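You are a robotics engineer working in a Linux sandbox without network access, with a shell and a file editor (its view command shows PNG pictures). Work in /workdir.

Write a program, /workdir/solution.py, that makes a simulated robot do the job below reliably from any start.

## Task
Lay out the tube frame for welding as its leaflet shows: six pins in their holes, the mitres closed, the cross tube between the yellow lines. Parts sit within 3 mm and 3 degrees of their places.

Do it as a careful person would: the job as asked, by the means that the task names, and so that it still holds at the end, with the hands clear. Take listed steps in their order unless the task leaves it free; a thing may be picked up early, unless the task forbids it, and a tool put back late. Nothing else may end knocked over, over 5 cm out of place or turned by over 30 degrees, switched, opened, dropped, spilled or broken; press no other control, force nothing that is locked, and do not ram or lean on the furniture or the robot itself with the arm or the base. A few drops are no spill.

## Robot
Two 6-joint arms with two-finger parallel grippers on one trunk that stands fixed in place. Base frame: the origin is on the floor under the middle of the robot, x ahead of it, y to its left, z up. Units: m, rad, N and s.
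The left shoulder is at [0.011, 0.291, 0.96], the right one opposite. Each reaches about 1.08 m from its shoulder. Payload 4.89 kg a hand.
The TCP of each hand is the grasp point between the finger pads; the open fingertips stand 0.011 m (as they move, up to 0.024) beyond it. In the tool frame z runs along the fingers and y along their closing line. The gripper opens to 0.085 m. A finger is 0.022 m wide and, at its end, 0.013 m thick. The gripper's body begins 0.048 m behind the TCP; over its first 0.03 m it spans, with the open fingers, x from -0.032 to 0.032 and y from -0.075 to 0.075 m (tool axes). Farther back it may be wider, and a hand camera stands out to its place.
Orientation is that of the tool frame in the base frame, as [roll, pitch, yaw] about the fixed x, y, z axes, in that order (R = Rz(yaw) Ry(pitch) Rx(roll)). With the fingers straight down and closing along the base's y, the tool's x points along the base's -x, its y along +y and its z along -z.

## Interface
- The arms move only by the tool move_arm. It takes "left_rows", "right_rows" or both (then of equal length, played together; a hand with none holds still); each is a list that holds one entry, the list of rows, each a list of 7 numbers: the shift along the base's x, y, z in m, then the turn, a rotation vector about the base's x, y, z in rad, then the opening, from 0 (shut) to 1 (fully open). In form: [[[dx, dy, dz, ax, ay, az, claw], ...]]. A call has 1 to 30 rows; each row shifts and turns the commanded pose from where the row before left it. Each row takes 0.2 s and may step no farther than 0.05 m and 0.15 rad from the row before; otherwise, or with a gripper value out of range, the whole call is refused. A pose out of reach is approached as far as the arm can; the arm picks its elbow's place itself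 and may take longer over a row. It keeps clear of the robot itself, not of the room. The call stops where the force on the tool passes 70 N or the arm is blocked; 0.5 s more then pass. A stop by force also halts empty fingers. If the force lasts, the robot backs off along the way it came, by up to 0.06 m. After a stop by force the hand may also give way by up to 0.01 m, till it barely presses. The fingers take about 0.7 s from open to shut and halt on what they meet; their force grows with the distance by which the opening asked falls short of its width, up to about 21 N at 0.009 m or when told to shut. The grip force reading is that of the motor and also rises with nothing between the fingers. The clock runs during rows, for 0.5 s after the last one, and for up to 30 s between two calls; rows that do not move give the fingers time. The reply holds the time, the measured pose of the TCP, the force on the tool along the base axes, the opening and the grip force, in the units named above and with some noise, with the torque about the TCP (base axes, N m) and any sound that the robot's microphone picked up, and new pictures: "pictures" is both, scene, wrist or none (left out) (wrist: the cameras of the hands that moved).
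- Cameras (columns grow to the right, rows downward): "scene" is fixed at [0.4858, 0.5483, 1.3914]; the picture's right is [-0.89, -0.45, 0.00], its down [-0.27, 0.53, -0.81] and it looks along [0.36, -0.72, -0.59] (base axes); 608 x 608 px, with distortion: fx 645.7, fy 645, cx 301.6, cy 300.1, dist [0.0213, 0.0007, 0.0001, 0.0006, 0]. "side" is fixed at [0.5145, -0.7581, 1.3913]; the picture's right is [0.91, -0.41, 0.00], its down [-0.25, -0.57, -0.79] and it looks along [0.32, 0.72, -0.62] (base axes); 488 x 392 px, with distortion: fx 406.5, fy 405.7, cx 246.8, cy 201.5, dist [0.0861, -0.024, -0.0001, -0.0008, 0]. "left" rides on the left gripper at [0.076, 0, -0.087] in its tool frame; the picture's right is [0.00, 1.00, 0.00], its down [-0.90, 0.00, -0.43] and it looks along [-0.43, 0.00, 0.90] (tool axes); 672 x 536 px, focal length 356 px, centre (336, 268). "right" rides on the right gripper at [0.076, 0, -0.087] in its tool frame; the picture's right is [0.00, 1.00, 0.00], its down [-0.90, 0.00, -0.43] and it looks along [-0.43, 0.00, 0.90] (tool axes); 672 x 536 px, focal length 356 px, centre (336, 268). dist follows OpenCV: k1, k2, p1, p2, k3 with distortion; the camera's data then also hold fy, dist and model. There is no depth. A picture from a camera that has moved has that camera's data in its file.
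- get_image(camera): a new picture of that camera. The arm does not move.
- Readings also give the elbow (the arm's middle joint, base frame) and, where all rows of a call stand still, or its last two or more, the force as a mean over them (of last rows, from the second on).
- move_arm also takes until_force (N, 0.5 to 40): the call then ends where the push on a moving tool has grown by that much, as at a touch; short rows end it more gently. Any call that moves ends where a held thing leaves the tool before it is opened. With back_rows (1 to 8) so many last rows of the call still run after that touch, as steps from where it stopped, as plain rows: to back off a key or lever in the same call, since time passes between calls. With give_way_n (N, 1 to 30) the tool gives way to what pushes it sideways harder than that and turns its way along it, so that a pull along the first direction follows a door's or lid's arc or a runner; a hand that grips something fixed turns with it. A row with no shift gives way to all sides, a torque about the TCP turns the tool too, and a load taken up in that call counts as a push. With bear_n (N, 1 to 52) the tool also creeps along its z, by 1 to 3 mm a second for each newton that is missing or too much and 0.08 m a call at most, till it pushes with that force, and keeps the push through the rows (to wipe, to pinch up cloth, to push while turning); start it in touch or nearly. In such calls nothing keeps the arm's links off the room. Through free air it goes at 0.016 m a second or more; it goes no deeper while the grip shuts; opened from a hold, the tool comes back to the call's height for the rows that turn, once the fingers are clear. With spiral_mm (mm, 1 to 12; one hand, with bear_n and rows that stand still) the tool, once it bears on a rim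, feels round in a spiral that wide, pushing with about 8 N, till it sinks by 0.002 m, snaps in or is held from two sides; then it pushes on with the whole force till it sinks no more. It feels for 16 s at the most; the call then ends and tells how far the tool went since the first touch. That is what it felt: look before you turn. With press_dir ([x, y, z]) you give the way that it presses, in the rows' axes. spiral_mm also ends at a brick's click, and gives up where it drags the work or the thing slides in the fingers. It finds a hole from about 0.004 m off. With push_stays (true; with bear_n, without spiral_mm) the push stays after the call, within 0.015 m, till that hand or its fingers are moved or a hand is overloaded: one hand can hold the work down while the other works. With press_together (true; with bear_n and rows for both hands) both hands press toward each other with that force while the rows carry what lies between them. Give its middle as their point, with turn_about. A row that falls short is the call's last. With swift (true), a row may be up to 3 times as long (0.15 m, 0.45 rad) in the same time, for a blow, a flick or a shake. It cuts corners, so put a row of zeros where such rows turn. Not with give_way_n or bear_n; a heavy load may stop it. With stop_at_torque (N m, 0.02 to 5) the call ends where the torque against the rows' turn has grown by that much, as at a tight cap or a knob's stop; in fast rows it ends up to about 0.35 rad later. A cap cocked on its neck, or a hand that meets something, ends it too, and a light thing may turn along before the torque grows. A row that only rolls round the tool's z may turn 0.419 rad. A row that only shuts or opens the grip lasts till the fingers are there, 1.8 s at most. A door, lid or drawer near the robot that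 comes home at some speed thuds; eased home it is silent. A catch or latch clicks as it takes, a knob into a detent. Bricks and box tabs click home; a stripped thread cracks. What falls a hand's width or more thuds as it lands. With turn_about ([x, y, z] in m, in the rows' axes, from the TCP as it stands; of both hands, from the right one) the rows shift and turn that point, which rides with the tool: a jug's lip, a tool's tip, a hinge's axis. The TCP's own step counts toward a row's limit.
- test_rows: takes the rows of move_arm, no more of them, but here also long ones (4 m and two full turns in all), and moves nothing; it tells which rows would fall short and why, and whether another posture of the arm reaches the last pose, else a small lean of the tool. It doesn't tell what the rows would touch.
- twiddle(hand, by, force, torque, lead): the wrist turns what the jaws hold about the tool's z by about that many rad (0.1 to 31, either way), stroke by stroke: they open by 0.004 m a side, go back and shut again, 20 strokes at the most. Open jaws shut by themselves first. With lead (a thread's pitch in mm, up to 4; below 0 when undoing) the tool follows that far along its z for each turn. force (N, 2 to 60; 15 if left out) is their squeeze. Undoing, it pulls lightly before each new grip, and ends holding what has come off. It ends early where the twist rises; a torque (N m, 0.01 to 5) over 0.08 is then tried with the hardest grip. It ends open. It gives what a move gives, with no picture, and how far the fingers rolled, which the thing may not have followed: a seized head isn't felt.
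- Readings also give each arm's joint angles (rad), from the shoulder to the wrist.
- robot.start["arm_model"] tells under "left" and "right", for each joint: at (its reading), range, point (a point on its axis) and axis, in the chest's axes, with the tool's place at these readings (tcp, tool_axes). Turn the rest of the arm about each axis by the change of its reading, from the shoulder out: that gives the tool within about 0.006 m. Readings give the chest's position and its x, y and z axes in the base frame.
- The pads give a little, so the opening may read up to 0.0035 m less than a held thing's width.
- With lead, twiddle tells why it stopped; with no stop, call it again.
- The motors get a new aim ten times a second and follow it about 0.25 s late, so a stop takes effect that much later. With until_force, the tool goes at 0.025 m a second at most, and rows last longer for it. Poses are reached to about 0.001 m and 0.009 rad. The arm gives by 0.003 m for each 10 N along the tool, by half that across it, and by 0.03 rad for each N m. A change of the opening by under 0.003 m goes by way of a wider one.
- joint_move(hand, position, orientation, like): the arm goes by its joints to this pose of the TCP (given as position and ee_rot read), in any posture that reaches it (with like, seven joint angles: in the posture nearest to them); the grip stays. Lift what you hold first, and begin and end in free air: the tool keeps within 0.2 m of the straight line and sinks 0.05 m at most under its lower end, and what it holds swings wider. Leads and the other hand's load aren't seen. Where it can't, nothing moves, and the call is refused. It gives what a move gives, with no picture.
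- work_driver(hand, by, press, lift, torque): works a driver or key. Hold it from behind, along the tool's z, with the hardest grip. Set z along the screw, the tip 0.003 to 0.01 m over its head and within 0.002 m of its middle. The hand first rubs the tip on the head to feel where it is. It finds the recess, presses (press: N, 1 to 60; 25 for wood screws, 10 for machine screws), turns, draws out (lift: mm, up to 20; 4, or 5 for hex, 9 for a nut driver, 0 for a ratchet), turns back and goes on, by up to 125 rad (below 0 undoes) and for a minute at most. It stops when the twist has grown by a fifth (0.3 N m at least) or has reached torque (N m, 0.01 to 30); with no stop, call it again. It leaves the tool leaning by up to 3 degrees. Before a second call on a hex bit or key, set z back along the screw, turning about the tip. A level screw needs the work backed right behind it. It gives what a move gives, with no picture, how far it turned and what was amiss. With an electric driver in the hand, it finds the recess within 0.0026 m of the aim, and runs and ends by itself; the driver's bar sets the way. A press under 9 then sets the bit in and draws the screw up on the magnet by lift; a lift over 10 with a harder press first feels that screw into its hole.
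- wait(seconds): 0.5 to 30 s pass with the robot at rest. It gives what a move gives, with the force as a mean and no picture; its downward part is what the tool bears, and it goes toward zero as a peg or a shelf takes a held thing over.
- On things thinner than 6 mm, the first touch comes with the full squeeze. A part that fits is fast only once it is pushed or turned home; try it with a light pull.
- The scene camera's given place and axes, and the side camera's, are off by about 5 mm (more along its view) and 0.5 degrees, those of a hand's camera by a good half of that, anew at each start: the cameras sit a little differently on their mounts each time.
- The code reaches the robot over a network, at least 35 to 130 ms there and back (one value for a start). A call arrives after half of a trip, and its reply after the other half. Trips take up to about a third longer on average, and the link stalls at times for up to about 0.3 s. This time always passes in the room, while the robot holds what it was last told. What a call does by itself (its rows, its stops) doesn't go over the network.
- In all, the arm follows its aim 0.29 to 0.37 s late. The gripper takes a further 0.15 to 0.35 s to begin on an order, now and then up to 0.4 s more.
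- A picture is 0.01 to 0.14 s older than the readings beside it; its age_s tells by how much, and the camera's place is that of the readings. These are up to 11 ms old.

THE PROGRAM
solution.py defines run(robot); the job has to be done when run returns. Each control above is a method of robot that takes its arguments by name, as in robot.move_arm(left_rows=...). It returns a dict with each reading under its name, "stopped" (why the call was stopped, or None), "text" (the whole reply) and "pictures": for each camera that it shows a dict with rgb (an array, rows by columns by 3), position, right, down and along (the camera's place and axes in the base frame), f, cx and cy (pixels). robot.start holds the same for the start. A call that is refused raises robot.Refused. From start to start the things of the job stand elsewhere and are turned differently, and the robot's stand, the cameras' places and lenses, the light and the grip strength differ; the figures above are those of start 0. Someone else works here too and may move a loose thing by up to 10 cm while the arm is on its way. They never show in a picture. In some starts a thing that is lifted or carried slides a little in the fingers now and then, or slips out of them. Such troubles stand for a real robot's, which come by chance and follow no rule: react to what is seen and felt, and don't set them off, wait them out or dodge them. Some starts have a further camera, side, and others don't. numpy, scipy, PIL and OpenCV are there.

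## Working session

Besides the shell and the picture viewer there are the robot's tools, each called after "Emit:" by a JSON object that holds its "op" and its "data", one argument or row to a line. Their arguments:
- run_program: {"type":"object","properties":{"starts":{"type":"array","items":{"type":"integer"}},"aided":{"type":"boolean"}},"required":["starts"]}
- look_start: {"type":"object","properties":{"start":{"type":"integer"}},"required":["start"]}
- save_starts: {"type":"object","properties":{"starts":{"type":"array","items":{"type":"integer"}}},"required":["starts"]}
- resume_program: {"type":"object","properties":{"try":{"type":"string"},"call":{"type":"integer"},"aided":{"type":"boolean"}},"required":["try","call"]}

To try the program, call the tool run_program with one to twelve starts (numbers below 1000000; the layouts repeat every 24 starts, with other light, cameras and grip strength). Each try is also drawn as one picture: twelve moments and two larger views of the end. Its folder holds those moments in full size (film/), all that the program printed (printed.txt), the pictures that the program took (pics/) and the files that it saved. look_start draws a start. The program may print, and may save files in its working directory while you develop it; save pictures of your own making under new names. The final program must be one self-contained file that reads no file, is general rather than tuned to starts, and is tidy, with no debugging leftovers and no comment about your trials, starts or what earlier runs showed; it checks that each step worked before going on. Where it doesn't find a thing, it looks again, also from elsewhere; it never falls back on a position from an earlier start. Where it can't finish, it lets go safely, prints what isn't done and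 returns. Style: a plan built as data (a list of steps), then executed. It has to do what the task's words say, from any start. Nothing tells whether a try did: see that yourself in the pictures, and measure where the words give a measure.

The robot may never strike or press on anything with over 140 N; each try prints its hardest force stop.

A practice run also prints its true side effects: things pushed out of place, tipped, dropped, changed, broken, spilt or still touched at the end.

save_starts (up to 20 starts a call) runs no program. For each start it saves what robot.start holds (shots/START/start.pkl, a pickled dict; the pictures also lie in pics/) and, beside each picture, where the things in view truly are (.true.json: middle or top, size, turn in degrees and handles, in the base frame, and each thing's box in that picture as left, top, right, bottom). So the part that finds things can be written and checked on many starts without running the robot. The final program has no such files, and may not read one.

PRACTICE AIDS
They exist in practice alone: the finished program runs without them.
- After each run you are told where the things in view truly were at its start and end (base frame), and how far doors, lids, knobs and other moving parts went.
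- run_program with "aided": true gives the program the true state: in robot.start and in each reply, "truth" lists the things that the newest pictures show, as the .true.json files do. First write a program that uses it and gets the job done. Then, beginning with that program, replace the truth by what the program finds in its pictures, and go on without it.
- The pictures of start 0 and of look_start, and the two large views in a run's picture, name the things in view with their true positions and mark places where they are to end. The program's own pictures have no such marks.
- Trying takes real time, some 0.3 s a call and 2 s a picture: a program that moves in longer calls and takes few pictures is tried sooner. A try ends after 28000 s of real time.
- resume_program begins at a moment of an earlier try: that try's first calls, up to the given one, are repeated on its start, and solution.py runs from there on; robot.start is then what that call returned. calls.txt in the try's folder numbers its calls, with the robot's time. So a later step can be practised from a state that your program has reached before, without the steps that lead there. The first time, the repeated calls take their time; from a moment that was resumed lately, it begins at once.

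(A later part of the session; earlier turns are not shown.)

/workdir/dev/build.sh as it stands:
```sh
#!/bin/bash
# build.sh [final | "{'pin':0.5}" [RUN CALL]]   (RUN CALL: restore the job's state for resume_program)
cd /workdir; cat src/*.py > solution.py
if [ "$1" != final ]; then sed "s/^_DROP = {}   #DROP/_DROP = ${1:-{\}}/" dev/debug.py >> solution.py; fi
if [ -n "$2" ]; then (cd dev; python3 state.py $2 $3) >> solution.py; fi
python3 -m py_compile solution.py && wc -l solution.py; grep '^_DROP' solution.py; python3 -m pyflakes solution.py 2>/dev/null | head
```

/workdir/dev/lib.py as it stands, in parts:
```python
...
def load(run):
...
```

```bash
cd /workdir && dev/build.sh final; cp solution.py dev/old/solution_final_1.py; grep -n -i "debug\|pickle\|open(\|truth\|trial\|start [0-9]" solution.py; awk 'length>120' solution.py | wc -l
```

```text
1488 solution.py
0
```

Emit:
{"op": "run_program", "data": {
  "starts": [136,137,138,139,140,141,142,143,144,145,146,147]
}}

```text
start 136: the program ran to its end; ended at 606 s after 279 calls; force stops 0; side effects: none; picture: runs/029_start136/film.png
truly, at the start (base frame, m): locating pin middle [0.924, -0.131, 0.77], turned -86.0 degrees; locating pin middle [0.928, -0.184, 0.77], turned -86.0 degrees; locating pin middle [0.931, -0.238, 0.77], turned -86.0 degrees; locating pin middle [0.935, -0.292, 0.77], turned -86.0 degrees; locating pin middle [0.938, -0.346, 0.77], turned -86.0 degrees; locating pin middle [0.942, -0.4, 0.77], turned -86.0 degrees; long mitred tube middle [0.717, -0.142, 0.75], turned -166.0 degrees; short mitred tube middle [0.755, -0.22, 0.75], turned 178.0 degrees; short mitred tube middle [0.762, -0.315, 0.75], turned 0.0 degrees; long mitred tube middle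 [0.759, -0.393, 0.75], turned 14.0 degrees; cross tube middle [0.74, -0.261, 0.75], turned 1.0 degrees
truly, at the end (base frame, m): locating pin middle [0.686, 0.16, 0.786], turned -67.0 degrees; locating pin middle [0.686, 0.01, 0.786], turned -68.0 degrees; locating pin middle [0.736, -0.04, 0.786], turned -66.0 degrees; locating pin middle [0.836, 0.21, 0.786], turned -56.0 degrees; locating pin middle [0.886, 0.16, 0.786], turned -16.0 degrees; locating pin middle [0.886, 0.01, 0.786], turned -55.0 degrees; long mitred tube middle [0.862, 0.085, 0.792], turned 90.0 degrees; short mitred tube middle [0.786, 0.185, 0.792], turned 180.0 degrees; short mitred tube middle [0.786, -0.015, 0.792], turned 0.0 degrees; long mitred tube middle [0.709, 0.085, 0.792], turned -90.0 degrees; cross tube middle [0.786, 0.085, 0.792], turned 180.0 degrees; leaflet middle [1.122, -0.04, 0.873], turned -97.0 degrees; new roll middle [0.766, 0.405, 0.758], turned -90.0 degrees; black pin block middle [0.933, -0.265, 0.753], turned -86.0 degrees; roll board middle [0.801, 0.405, 0.75], turned -90.0 degrees; new roll middle [0.846, 0.405, 0.758], turned -90.0 degrees
The frame is laid out.

start 137: the program ran to its end; ended at 663 s after 297 calls; force stops 0; side effects: none; picture: runs/029_start137/film.png
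truly, at the start (base frame, m): locating pin middle [0.925, -0.133, 0.77], turned -79.0 degrees; locating pin middle [0.935, -0.186, 0.77], turned -79.0 degrees; locating pin middle [0.945, -0.239, 0.77], turned -79.0 degrees; locating pin middle [0.955, -0.292, 0.77], turned -79.0 degrees; locating pin middle [0.966, -0.345, 0.77], turned -79.0 degrees; locating pin middle [0.976, -0.398, 0.77], turned -79.0 degrees; long mitred tube middle [0.747, -0.139, 0.75], turned 169.0 degrees; short mitred tube middle [0.768, -0.203, 0.75], turned 178.0 degrees; short mitred tube middle [0.757, -0.319, 0.75], turned 2.0 degrees; long mitred tube middle [0.771, -0.371, 0.75], turned 2.0 degrees; cross tube middle [0.755, -0.252, 0.75], turned 175.0 degrees
truly, at the end (base frame, m): locating pin middle [0.686, 0.16, 0.786], turned -58.0 degrees; locating pin middle [0.686, 0.01, 0.786], turned -82.0 degrees; locating pin middle [0.736, -0.04, 0.786], turned -69.0 degrees; locating pin middle [0.836, 0.21, 0.786], turned -114.0 degrees; locating pin middle [0.886, 0.16, 0.786], turned -49.0 degrees; locating pin middle [0.886, 0.01, 0.786], turned -49.0 degrees; long mitred tube middle [0.863, 0.085, 0.792], turned 90.0 degrees; short mitred tube middle [0.785, 0.185, 0.792], turned -180.0 degrees; short mitred tube middle [0.787, -0.016, 0.792], turned 0.0 degrees; long mitred tube middle [0.709, 0.085, 0.792], turned -90.0 degrees; cross tube middle [0.786, 0.085, 0.792], turned 0.0 degrees; new roll middle [0.766, 0.405, 0.758], turned -90.0 degrees; black pin block middle [0.95, -0.265, 0.753], turned -79.0 degrees; roll board middle [0.801, 0.405, 0.75], turned -90.0 degrees; new roll middle [0.846, 0.405, 0.758], turned -90.0 degrees; leaflet middle [1.141, -0.051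, 0.873], turned -84.0 degrees
Looking again, because the part slipped out of the fingers.
Looking again, because the part slipped out of the fingers.
The frame is laid out.

start 138: the program ran to its end; ended at 660 s after 291 calls; force stops 0; side effects: none; picture: runs/029_start138/film.png
truly, at the start (base frame, m): locating pin middle [0.97, -0.114, 0.77], turned -97.0 degrees; locating pin middle [0.964, -0.168, 0.77], turned -97.0 degrees; locating pin middle [0.957, -0.222, 0.77], turned -97.0 degrees; locating pin middle [0.951, -0.275, 0.77], turned -97.0 degrees; locating pin middle [0.945, -0.329, 0.77], turned -97.0 degrees; locating pin middle [0.938, -0.382, 0.77], turned -97.0 degrees; long mitred tube middle [0.749, -0.174, 0.75], turned -180.0 degrees; short mitred tube middle [0.801, -0.223, 0.75], turned -179.0 degrees; short mitred tube middle [0.795, -0.357, 0.75], turned -2.0 degrees; long mitred tube middle [0.729, -0.429, 0.75], turned 2.0 degrees; cross tube middle [0.751, -0.289, 0.75], turned 14.0 degrees
truly, at the end (base frame, m): locating pin middle [0.686, 0.16, 0.786], turned -77.0 degrees; locating pin middle [0.686, 0.01, 0.786], turned -77.0 degrees; locating pin middle [0.736, -0.04, 0.786], turned -77.0 degrees; locating pin middle [0.836, 0.21, 0.786], turned -67.0 degrees; locating pin middle [0.886, 0.16, 0.786], turned -27.0 degrees; locating pin middle [0.886, 0.01, 0.786], turned -68.0 degrees; long mitred tube middle [0.709, 0.085, 0.792], turned -90.0 degrees; short mitred tube middle [0.786, 0.185, 0.792], turned 180.0 degrees; short mitred tube middle [0.786, -0.015, 0.792], turned 0.0 degrees; long mitred tube middle [0.863, 0.085, 0.792], turned 90.0 degrees; cross tube middle [0.786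, 0.085, 0.792], turned 180.0 degrees; new roll middle [0.766, 0.405, 0.758], turned -90.0 degrees; black pin block middle [0.954, -0.249, 0.753], turned -97.0 degrees; leaflet middle [1.131, -0.016, 0.873], turned -95.0 degrees; roll board middle [0.801, 0.405, 0.75], turned -90.0 degrees; new roll middle [0.846, 0.405, 0.758], turned -90.0 degrees
Looking again, because the part is no longer where it was.
The frame is laid out.

start 139: the program ran to its end; ended at 613 s after 275 calls; force stops 0; side effects: none; picture: runs/029_start139/film.png
truly, at the start (base frame, m): locating pin middle [0.927, -0.122, 0.77], turned -78.0 degrees; locating pin middle [0.938, -0.174, 0.77], turned -78.0 degrees; locating pin middle [0.949, -0.227, 0.77], turned -78.0 degrees; locating pin middle [0.96, -0.28, 0.77], turned -78.0 degrees; locating pin middle [0.971, -0.333, 0.77], turned -78.0 degrees; locating pin middle [0.982, -0.386, 0.77], turned -78.0 degrees; long mitred tube middle [0.752, -0.163, 0.75], turned -175.0 degrees; short mitred tube middle [0.787, -0.219, 0.75], turned 173.0 degrees; short mitred tube middle [0.767, -0.332, 0.75], turned -1.0 degrees; long mitred tube middle [0.727, -0.414, 0.75], turned -11.0 degrees; cross tube middle [0.761, -0.284, 0.75], turned 13.0 degrees
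truly, at the end (base frame, m): locating pin middle [0.686, 0.16, 0.786], turned -57.0 degrees; locating pin middle [0.686, 0.01, 0.786], turned -58.0 degrees; locating pin middle [0.736, -0.04, 0.786], turned -58.0 degrees; locating pin middle [0.836, 0.21, 0.786], turned -11.0 degrees; locating pin middle [0.886, 0.16, 0.786], turned -22.0 degrees; locating pin middle [0.886, 0.01, 0.786], turned -48.0 degrees; long mitred tube middle [0.863, 0.085, 0.792], turned 90.0 degrees; short mitred tube middle [0.786, 0.185, 0.792], turned 180.0 degrees; short mitred tube middle [0.786, -0.014, 0.792], turned 0.0 degrees; long mitred tube middle [0.709, 0.085, 0.792], turned -90.0 degrees; cross tube middle [0.786, 0.086, 0.792], turned 180.0 degrees; new roll middle [0.766, 0.405, 0.758], turned -90.0 degrees; leaflet middle [1.13, -0.018, 0.873], turned -91.0 degrees; black pin block middle [0.954, -0.254, 0.753], turned -78.0 degrees; roll board middle [0.801, 0.405, 0.75], turned -90.0 degrees; new roll middle [0.846, 0.405, 0.758], turned -90.0 degrees
The frame is laid out.

start 140: the program ran to its end; ended at 598 s after 268 calls; force stops 0; side effects: none; picture: runs/029_start140/film.png
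truly, at the start (base frame, m): locating pin middle [0.974, -0.155, 0.77], turned -96.0 degrees; locating pin middle [0.969, -0.209, 0.77], turned -96.0 degrees; locating pin middle [0.963, -0.263, 0.77], turned -96.0 degrees; locating pin middle [0.958, -0.317, 0.77], turned -96.0 degrees; locating pin middle [0.952, -0.37, 0.77], turned -96.0 degrees; locating pin middle [0.947, -0.424, 0.77], turned -96.0 degrees; long mitred tube middle [0.789, -0.135, 0.75], turned 169.0 degrees; short mitred tube middle [0.755, -0.193, 0.75], turned 179.0 degrees; short mitred tube middle [0.796, -0.315, 0.75], turned -7.0 degrees; long mitred tube middle [0.752, -0.393, 0.75], turned -9.0 degrees; cross tube middle [0.788, -0.258, 0.75], turned 11.0 degrees
truly, at the end (base frame, m): locating pin middle [0.686, 0.16, 0.786], turned -65.0 degrees; locating pin middle [0.686, 0.01, 0.786], turned -76.0 degrees; locating pin middle [0.736, -0.04, 0.786], turned -76.0 degrees; locating pin middle [0.836, 0.21, 0.786], turned -66.0 degrees; locating pin middle [0.886, 0.16, 0.786], turned -25.0 degrees; locating pin middle [0.886, 0.01, 0.786], turned -66.0 degrees; long mitred tube middle [0.862, 0.086, 0.792], turned 90.0 degrees; short mitred tube middle [0.786, 0.185, 0.792], turned 180.0 degrees; short mitred tube middle [0.786, -0.014, 0.792], turned 0.0 degrees; long mitred tube middle [0.709, 0.085, 0.792], turned -90.0 degrees; cross tube middle [0.786, 0.085, 0.792], turned 180.0 degrees; new roll middle [0.766, 0.405, 0.758], turned -90.0 degrees; roll board middle [0.801, 0.405, 0.75], turned -90.0 degrees; leaflet middle [1.147, 0.003, 0.873], turned -84.0 degrees; new roll middle [0.846, 0.405, 0.758], turned -90.0 degrees
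The frame is laid out.

start 141: the program ran to its end; ended at 692 s after 305 calls; force stops 0; side effects: none; picture: runs/029_start141/film.png
truly, at the start (base frame, m): locating pin middle [0.967, -0.134, 0.77], turned -94.0 degrees; locating pin middle [0.963, -0.188, 0.77], turned -94.0 degrees; locating pin middle [0.959, -0.242, 0.77], turned -94.0 degrees; locating pin middle [0.955, -0.296, 0.77], turned -94.0 degrees; locating pin middle [0.951, -0.35, 0.77], turned -94.0 degrees; locating pin middle [0.947, -0.404, 0.77], turned -94.0 degrees; long mitred tube middle [0.734, -0.118, 0.75], turned 178.0 degrees; short mitred tube middle [0.824, -0.209, 0.75], turned 160.0 degrees; short mitred tube middle [0.692, -0.361, 0.75], turned 4.0 degrees; long mitred tube middle [0.723, -0.419, 0.75], turned 4.0 degrees; cross tube middle [0.732, -0.3, 0.75], turned -17.0 degrees
truly, at the end (base frame, m): locating pin middle [0.686, 0.16, 0.786], turned -71.0 degrees; locating pin middle [0.686, 0.01, 0.786], turned -73.0 degrees; locating pin middle [0.736, -0.04, 0.786], turned -74.0 degrees; locating pin middle [0.836, 0.21, 0.786], turned -62.0 degrees; locating pin middle [0.886, 0.16, 0.786], turned 3.0 degrees; locating pin middle [0.886, 0.01, 0.786], turned -64.0 degrees; long mitred tube middle [0.863, 0.085, 0.792], turned 90.0 degrees; short mitred tube middle [0.786, 0.185, 0.792], turned -180.0 degrees; short mitred tube middle [0.786, -0.014, 0.792], turned 0.0 degrees; long mitred tube middle [0.709, 0.085, 0.792], turned -90.0 degrees; cross tube middle [0.786, 0.085, 0.792], turned 0.0 degrees; leaflet middle [1.117, 0.057, 0.873], turned -91.0 degrees; new roll middle [0.766, 0.405, 0.758], turned -90.0 degrees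; roll board middle [0.801, 0.405, 0.75], turned -90.0 degrees; new roll middle [0.846, 0.405, 0.758], turned -90.0 degrees; black pin block middle [0.957, -0.269, 0.753], turned -94.0 degrees
Looking again, because the part slipped out of the fingers.
Looking again, because the part slipped out of the fingers.
Looking again, because the part is no longer where it was.
The frame is laid out.

start 142: the program ran to its end; ended at 655 s after 299 calls; force stops 0; side effects: none; picture: runs/029_start142/film.png
truly, at the start (base frame, m): locating pin middle [0.921, -0.181, 0.77], turned -79.0 degrees; locating pin middle [0.931, -0.234, 0.77], turned -79.0 degrees; locating pin middle [0.941, -0.287, 0.77], turned -79.0 degrees; locating pin middle [0.951, -0.34, 0.77], turned -79.0 degrees; locating pin middle [0.962, -0.393, 0.77], turned -79.0 degrees; locating pin middle [0.972, -0.446, 0.77], turned -79.0 degrees; long mitred tube middle [0.745, -0.183, 0.75], turned 162.0 degrees; short mitred tube middle [0.794, -0.276, 0.75], turned 175.0 degrees; short mitred tube middle [0.728, -0.403, 0.75], turned 8.0 degrees; long mitred tube middle [0.728, -0.476, 0.75], turned 5.0 degrees; cross tube middle [0.769, -0.332, 0.75], turned -12.0 degrees; new roll middle [0.766, 0.355, 0.758], turned -90.0 degrees; roll board middle [0.801, 0.355, 0.75], turned -90.0 degrees
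truly, at the end (base frame, m): locating pin middle [0.686, 0.11, 0.786], turned -62.0 degrees; locating pin middle [0.686, -0.04, 0.786], turned -59.0 degrees; locating pin middle [0.736, -0.09, 0.786], turned -59.0 degrees; locating pin middle [0.836, 0.16, 0.786], turned -17.0 degrees; locating pin middle [0.886, 0.11, 0.786], turned -19.0 degrees; locating pin middle [0.886, -0.04, 0.786], turned -59.0 degrees; long mitred tube middle [0.863, 0.036, 0.792], turned 90.0 degrees; short mitred tube middle [0.786, 0.135, 0.792], turned 180.0 degrees; short mitred tube middle [0.786, -0.066, 0.792], turned 0.0 degrees; long mitred tube middle [0.71, 0.035, 0.792], turned -90.0 degrees; cross tube middle [0.786, 0.036, 0.792], turned 0.0 degrees; new roll middle [0.766, 0.355, 0.758], turned -90.0 degrees; black pin block middle [0.946, -0.314, 0.753], turned -79.0 degrees; roll board middle [0.801, 0.355, 0.75], turned -90.0 degrees; new roll middle [0.846, 0.355, 0.758], turned -90.0 degrees
Looking again, because the part slipped out of the fingers.
The frame is laid out.

start 143: the program ran to its end; ended at 623 s after 275 calls; force stops 0; side effects: none; picture: runs/029_start143/film.png
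truly, at the start (base frame, m): locating pin middle [0.92, -0.217, 0.77], turned -88.0 degrees; locating pin middle [0.922, -0.271, 0.77], turned -88.0 degrees; locating pin middle [0.924, -0.324, 0.77], turned -88.0 degrees; locating pin middle [0.926, -0.378, 0.77], turned -88.0 degrees; locating pin middle [0.928, -0.432, 0.77], turned -88.0 degrees; locating pin middle [0.93, -0.486, 0.77], turned -88.0 degrees; long mitred tube middle [0.731, -0.237, 0.75], turned 179.0 degrees; short mitred tube middle [0.766, -0.306, 0.75], turned 165.0 degrees; short mitred tube middle [0.756, -0.418, 0.75], turned 7.0 degrees; long mitred tube middle [0.712, -0.494, 0.75], turned -1.0 degrees; cross tube middle [0.751, -0.37, 0.75], turned 0.0 degrees; new roll middle [0.766, 0.305, 0.758], turned -90.0 degrees; roll board middle [0.801, 0.305, 0.75], turned -90.0 degrees; new roll middle [0.846, 0.305, 0.758], turned -90.0 degrees
truly, at the end (base frame, m): locating pin middle [0.686, 0.06, 0.786], turned -68.0 degrees; locating pin middle [0.686, -0.09, 0.786], turned -79.0 degrees; locating pin middle [0.736, -0.14, 0.786], turned -68.0 degrees; locating pin middle [0.836, 0.11, 0.786], turned -48.0 degrees; locating pin middle [0.886, 0.06, 0.786], turned -38.0 degrees; locating pin middle [0.886, -0.09, 0.786], turned -58.0 degrees; long mitred tube middle [0.863, -0.015, 0.792], turned 90.0 degrees; short mitred tube middle [0.787, 0.085, 0.792], turned -180.0 degrees; short mitred tube middle [0.786, -0.115, 0.792], turned 0.0 degrees; long mitred tube middle [0.709, -0.015, 0.792], turned -90.0 degrees; cross tube middle [0.786, -0.014, 0.792], turned 0.0 degrees; black pin block middle [0.925, -0.351, 0.753], turned -88.0 degrees; new roll middle [0.766, 0.305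, 0.758], turned -90.0 degrees; roll board middle [0.801, 0.305, 0.75], turned -90.0 degrees; new roll middle [0.846, 0.305, 0.758], turned -90.0 degrees
Looking again, because the part is no longer where it was.
The frame is laid out.

start 144: the program ran to its end; ended at 598 s after 275 calls; force stops 0; side effects: none; picture: runs/029_start144/film.png
truly, at the start (base frame, m): locating pin middle [0.947, -0.066, 0.77], turned -92.0 degrees; locating pin middle [0.945, -0.12, 0.77], turned -92.0 degrees; locating pin middle [0.944, -0.174, 0.77], turned -92.0 degrees; locating pin middle [0.942, -0.228, 0.77], turned -92.0 degrees; locating pin middle [0.94, -0.282, 0.77], turned -92.0 degrees; locating pin middle [0.938, -0.336, 0.77], turned -92.0 degrees; long mitred tube middle [0.785, -0.157, 0.75], turned 172.0 degrees; short mitred tube middle [0.718, -0.232, 0.75], turned 178.0 degrees; short mitred tube middle [0.784, -0.337, 0.75], turned 6.0 degrees; long mitred tube middle [0.843, -0.422, 0.75], turned -3.0 degrees; cross tube middle [0.799, -0.286, 0.75], turned 2.0 degrees
truly, at the end (base frame, m): locating pin middle [0.686, 0.16, 0.786], turned -77.0 degrees; locating pin middle [0.686, 0.01, 0.786], turned -81.0 degrees; locating pin middle [0.736, -0.04, 0.786], turned -81.0 degrees; locating pin middle [0.836, 0.21, 0.786], turned -61.0 degrees; locating pin middle [0.886, 0.16, 0.786], turned -69.0 degrees; locating pin middle [0.886, 0.01, 0.786], turned -72.0 degrees; long mitred tube middle [0.863, 0.085, 0.792], turned 90.0 degrees; short mitred tube middle [0.786, 0.185, 0.792], turned 180.0 degrees; short mitred tube middle [0.786, -0.015, 0.792], turned 0.0 degrees; long mitred tube middle [0.708, 0.084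, 0.792], turned -90.0 degrees; cross tube middle [0.786, 0.085, 0.792], turned -180.0 degrees; black pin block middle [0.943, -0.202, 0.753], turned -92.0 degrees; new roll middle [0.766, 0.405, 0.758], turned -90.0 degrees; roll board middle [0.801, 0.405, 0.75], turned -90.0 degrees; new roll middle [0.846, 0.405, 0.758], turned -90.0 degrees; leaflet middle [1.143, -0.046, 0.873], turned -87.0 degrees
The frame is laid out.

start 145: the program ran to its end; ended at 616 s after 275 calls; force stops 0; side effects: none; picture: runs/029_start145/film.png
truly, at the start (base frame, m): locating pin middle [0.916, -0.255, 0.77], turned -87.0 degrees; locating pin middle [0.919, -0.309, 0.77], turned -87.0 degrees; locating pin middle [0.922, -0.363, 0.77], turned -87.0 degrees; locating pin middle [0.925, -0.417, 0.77], turned -87.0 degrees; locating pin middle [0.928, -0.471, 0.77], turned -87.0 degrees; locating pin middle [0.931, -0.524, 0.77], turned -87.0 degrees; long mitred tube middle [0.726, -0.223, 0.75], turned -175.0 degrees; short mitred tube middle [0.708, -0.299, 0.75], turned 168.0 degrees; short mitred tube middle [0.745, -0.422, 0.75], turned -3.0 degrees; long mitred tube middle [0.756, -0.516, 0.75], turned -167.0 degrees; cross tube middle [0.77, -0.372, 0.75], turned -1.0 degrees
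truly, at the end (base frame, m): locating pin middle [0.686, 0.06, 0.786], turned -57.0 degrees; locating pin middle [0.686, -0.09, 0.786], turned -77.0 degrees; locating pin middle [0.736, -0.14, 0.786], turned -67.0 degrees; locating pin middle [0.836, 0.11, 0.786], turned -47.0 degrees; locating pin middle [0.886, 0.06, 0.786], turned -37.0 degrees; locating pin middle [0.886, -0.09, 0.786], turned -57.0 degrees; long mitred tube middle [0.863, -0.015, 0.792], turned 90.0 degrees; short mitred tube middle [0.787, 0.085, 0.792], turned -180.0 degrees; short mitred tube middle [0.786, -0.115, 0.792], turned 0.0 degrees; long mitred tube middle [0.709, -0.015, 0.792], turned -90.0 degrees; cross tube middle [0.786, -0.015, 0.792], turned 0.0 degrees; new roll middle [0.766, 0.305, 0.758], turned -90.0 degrees; leaflet middle [1.115, -0.195, 0.873], turned -94.0 degrees; roll board middle [0.801, 0.305, 0.75], turned -90.0 degrees; black pin block middle [0.924, -0.39, 0.753], turned -87.0 degrees; new roll middle [0.846, 0.305, 0.758], turned -90.0 degrees
The frame is laid out.

start 146: the program ran to its end; ended at 694 s after 304 calls; force stops 0; side effects: none; picture: runs/029_start146/film.png
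truly, at the start (base frame, m): locating pin middle [0.904, -0.154, 0.77], turned -82.0 degrees; locating pin middle [0.911, -0.208, 0.77], turned -82.0 degrees; locating pin middle [0.919, -0.261, 0.77], turned -82.0 degrees; locating pin middle [0.926, -0.315, 0.77], turned -82.0 degrees; locating pin middle [0.933, -0.368, 0.77], turned -82.0 degrees; locating pin middle [0.941, -0.422, 0.77], turned -82.0 degrees; long mitred tube middle [0.752, -0.149, 0.75], turned 168.0 degrees; short mitred tube middle [0.718, -0.215, 0.75], turned -180.0 degrees; short mitred tube middle [0.714, -0.34, 0.75], turned -3.0 degrees; long mitred tube middle [0.736, -0.41, 0.75], turned 13.0 degrees; cross tube middle [0.736, -0.283, 0.75], turned -12.0 degrees
truly, at the end (base frame, m): locating pin middle [0.686, 0.16, 0.786], turned -57.0 degrees; locating pin middle [0.686, 0.01, 0.786], turned -56.0 degrees; locating pin middle [0.736, -0.04, 0.786], turned -62.0 degrees; locating pin middle [0.836, 0.21, 0.786], turned -52.0 degrees; locating pin middle [0.886, 0.16, 0.786], turned -22.0 degrees; locating pin middle [0.886, 0.01, 0.786], turned -53.0 degrees; long mitred tube middle [0.862, 0.085, 0.792], turned 90.0 degrees; short mitred tube middle [0.786, 0.186, 0.792], turned 180.0 degrees; short mitred tube middle [0.786, -0.015, 0.792], turned 0.0 degrees; long mitred tube middle [0.709, 0.084, 0.792], turned -90.0 degrees; cross tube middle [0.786, 0.085, 0.792], turned -180.0 degrees; new roll middle [0.766, 0.405, 0.758], turned -90.0 degrees; roll board middle [0.801, 0.405, 0.75], turned -90.0 degrees; black pin block middle [0.922, -0.288, 0.753], turned -82.0 degrees; new roll middle [0.846, 0.405, 0.758], turned -90.0 degrees
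Looking again, because the part slipped out of the fingers.
Looking again, because the part is no longer where it was.
The frame is laid out.

start 147: the program ran to its end; ended at 614 s after 273 calls; force stops 0; side effects: none; picture: runs/029_start147/film.png
truly, at the start (base frame, m): locating pin middle [0.953, -0.119, 0.77], turned -89.0 degrees; locating pin middle [0.954, -0.173, 0.77], turned -89.0 degrees; locating pin middle [0.955, -0.227, 0.77], turned -89.0 degrees; locating pin middle [0.957, -0.281, 0.77], turned -89.0 degrees; locating pin middle [0.958, -0.335, 0.77], turned -89.0 degrees; locating pin middle [0.959, -0.389, 0.77], turned -89.0 degrees; long mitred tube middle [0.729, -0.123, 0.75], turned -176.0 degrees; short mitred tube middle [0.763, -0.203, 0.75], turned -178.0 degrees; short mitred tube middle [0.745, -0.333, 0.75], turned 2.0 degrees; long mitred tube middle [0.778, -0.379, 0.75], turned -4.0 degrees; cross tube middle [0.813, -0.27, 0.75], turned 169.0 degrees
truly, at the end (base frame, m): locating pin middle [0.686, 0.16, 0.786], turned -69.0 degrees; locating pin middle [0.686, 0.01, 0.786], turned -69.0 degrees; locating pin middle [0.736, -0.04, 0.786], turned -69.0 degrees; locating pin middle [0.836, 0.21, 0.786], turned -59.0 degrees; locating pin middle [0.886, 0.16, 0.786], turned -20.0 degrees; locating pin middle [0.886, 0.01, 0.786], turned -59.0 degrees; long mitred tube middle [0.863, 0.084, 0.792], turned 90.0 degrees; short mitred tube middle [0.787, 0.185, 0.792], turned -180.0 degrees; short mitred tube middle [0.786, -0.015, 0.792], turned 0.0 degrees; long mitred tube middle [0.709, 0.085, 0.792], turned -90.0 degrees; cross tube middle [0.786, 0.085, 0.792], turned 0.0 degrees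; new roll middle [0.766, 0.405, 0.758], turned -90.0 degrees; black pin block middle [0.956, -0.254, 0.753], turned -89.0 degrees; roll board middle [0.801, 0.405, 0.75], turned -90.0 degrees; new roll middle [0.846, 0.405, 0.758], turned -90.0 degrees
The frame is laid out.
```

View /workdir/runs/029_start141/film.png

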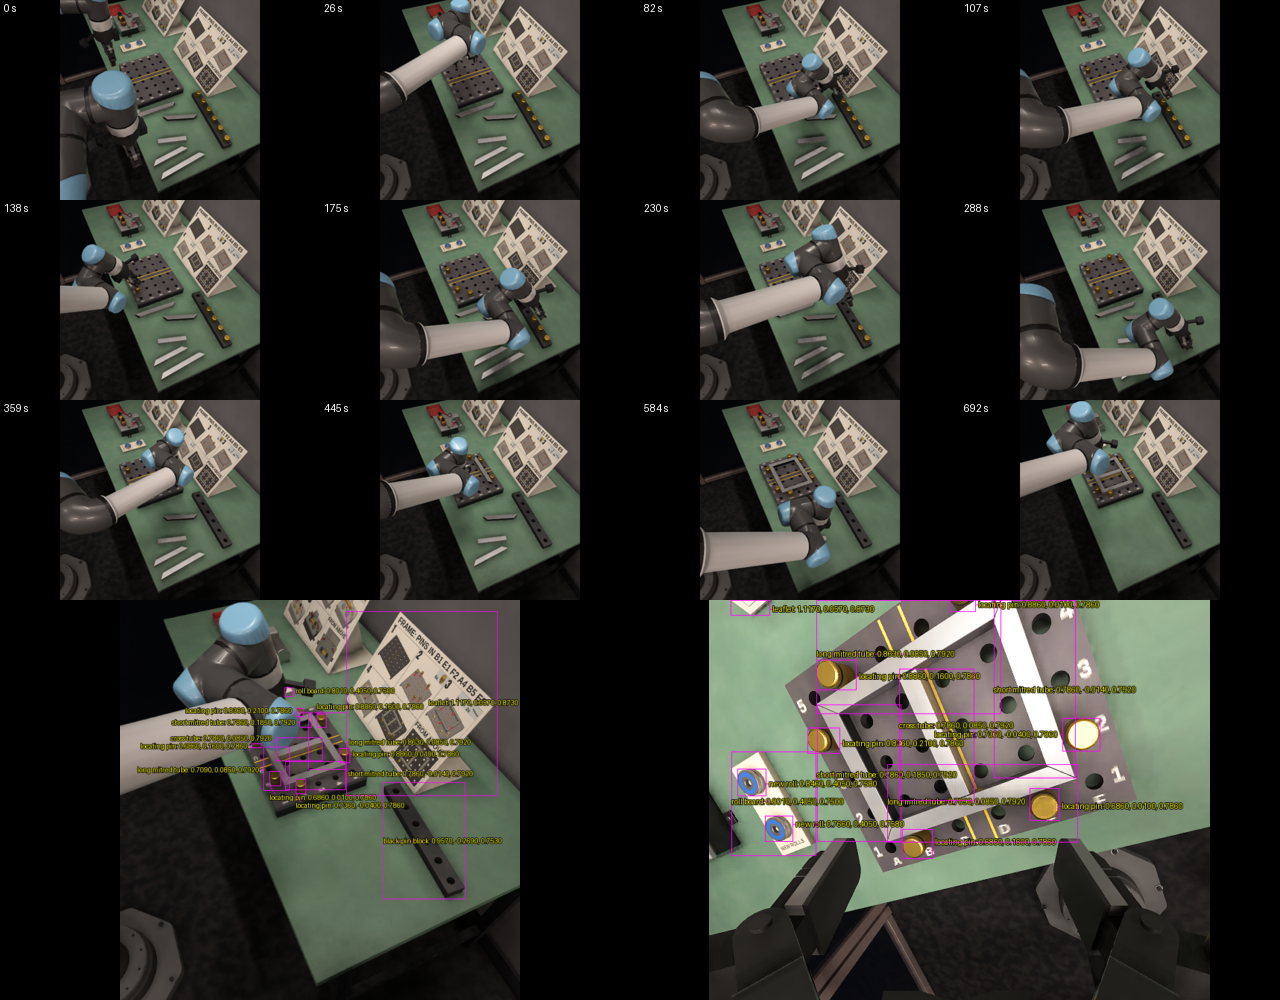

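```bash
cd /workdir; for s in 137 141 142 146; do echo "== $s"; ls runs/029_start$s | tr '\n' ' '; cat runs/029_start$s/printed.txt; ls runs/029_start$s/pics | grep -c png; done; ls runs/029_start141/pics | tail -6; ls runs/029_start141/film; head -3 runs/029_start141/calls.txt; cmp solution.py dev/old/solution_final_1.py && echo same
```

```text
== 137
calls.txt film film.png pics printed.txt solution.py Looking again, because the part slipped out of the fingers.
Looking again, because the part slipped out of the fingers.
The frame is laid out.
92
== 141
calls.txt film film.png pics printed.txt solution.py Looking again, because the part slipped out of the fingers.
Looking again, because the part slipped out of the fingers.
Looking again, because the part is no longer where it was.
The frame is laid out.
95
== 142
calls.txt film film.png pics printed.txt solution.py Looking again, because the part slipped out of the fingers.
The frame is laid out.
85
== 146
calls.txt film film.png pics printed.txt solution.py Looking again, because the part slipped out of the fingers.
Looking again, because the part is no longer where it was.
The frame is laid out.
90
349_right.json
349_right.png
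350_right.json
350_right.png
351_right.json
351_right.png
00_0s.png
01_26s.png
02_82s.png
03_107s.png
04_138s.png
05_175s.png
06_230s.png
07_288s.png
08_359s.png
09_445s.png
10_584s.png
11_692s.png
1 2.8 s move_arm
2 6.4 s move_arm
3 13.2 s move_arm
same
```

```bash
cd /workdir && python3 - <<'EOF'
import glob, json, cv2, numpy as np
y0={136:.085,137:.085,138:.085,139:.085,140:.085,141:.085,142:.035,143:-.015,144:.085,145:-.015,146:.085,147:.085}
tiles=[]
for s in range(136,148):
    f=sorted(glob.glob(f'runs/029_start{s}/pics/*_right.png'))[-2]
    c=json.load(open(f[:-4]+'.json')); im=cv2.imread(f)
    if s==136: print(c)
    P=np.array(c['position']); R=np.array([c['right'],c['down'],c['along']])
    u,v=np.meshgrid(np.linspace(.16,-.16,400),np.linspace(.14,-.14,350))
    X=np.stack([.786+v,y0[s]+u,np.full_like(u,.797)],-1)
    L=(X-P)@R.T; px=(L[...,:2]/L[...,2:]*c['f']+[c['cx'],c['cy']]).astype(np.float32)
    t=cv2.remap(im,px,None,cv2.INTER_CUBIC); cv2.putText(t,str(s),(5,20),0,.7,(0,0,255),2); tiles.append(t)
cv2.imwrite('dev/a.png',np.vstack([np.hstack(tiles[i:i+4]) for i in (0,4,8)]))
EOF
```

```text
{'position': [0.6474, 0.0853, 1.0615], 'right': [-0.3437, -0.9318, -0.1166], 'down': [-0.9043, 0.3619, -0.2262], 'along': [0.2529, 0.0277, -0.9671], 'f': 355.6, 'cx': 336.0, 'cy': 268.0, 'age_s': 0.028}
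```

View /workdir/dev/a.png

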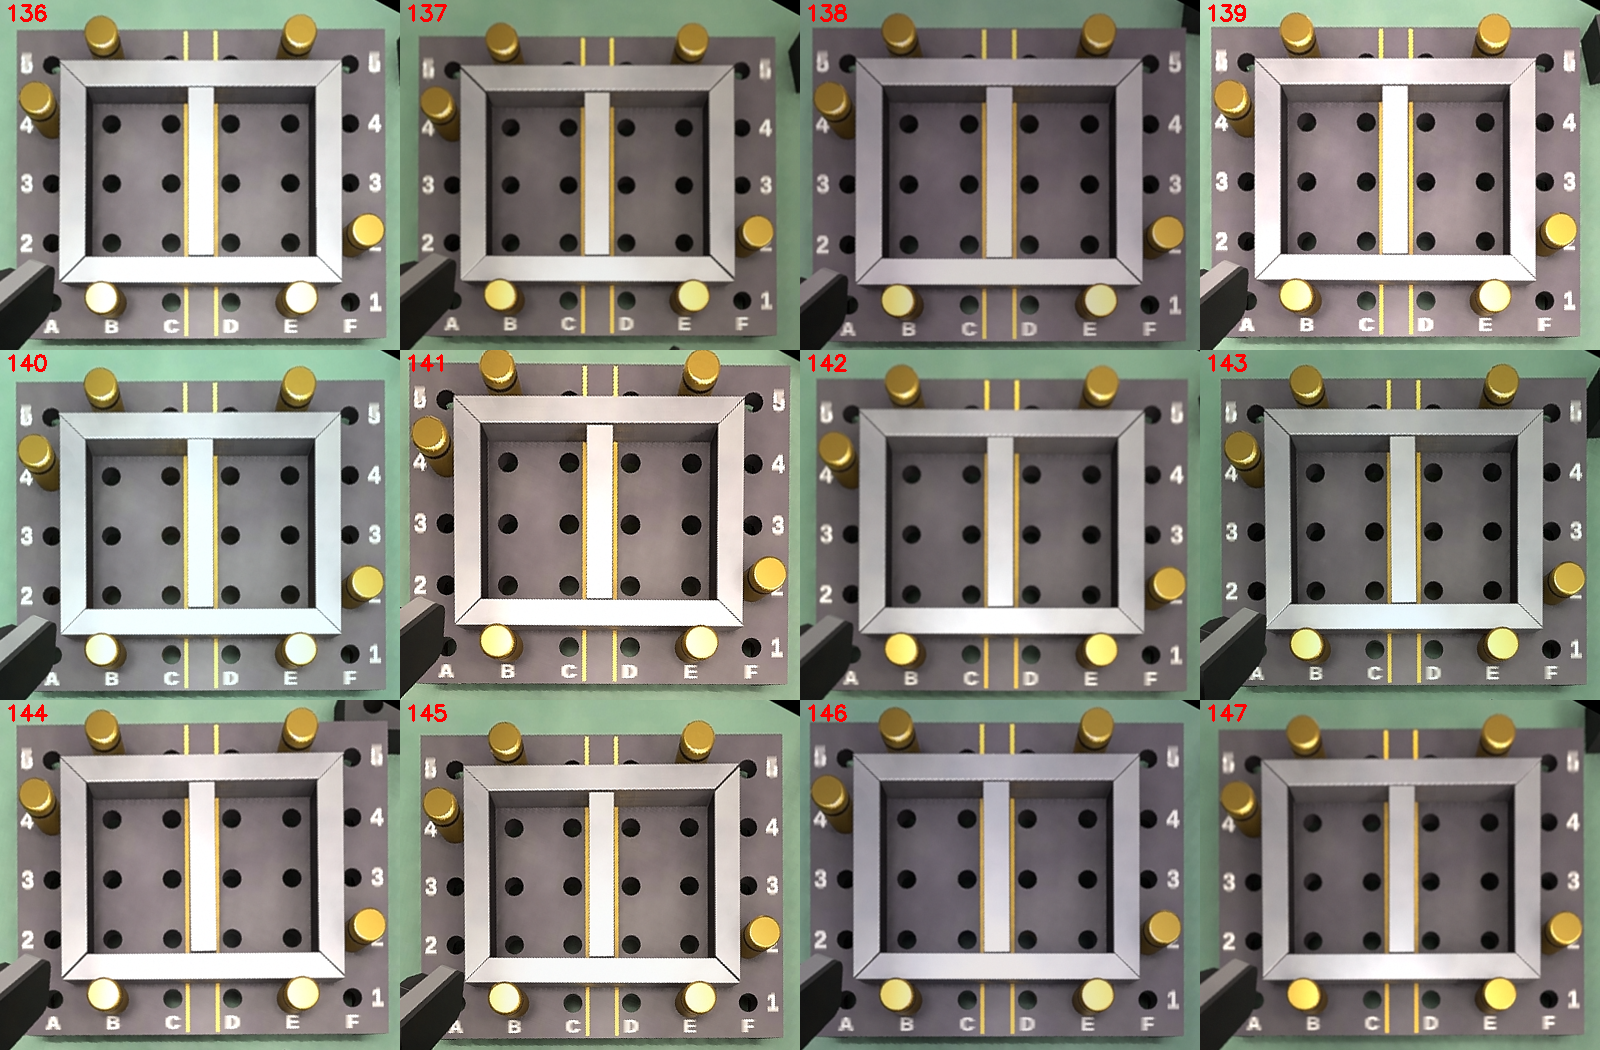

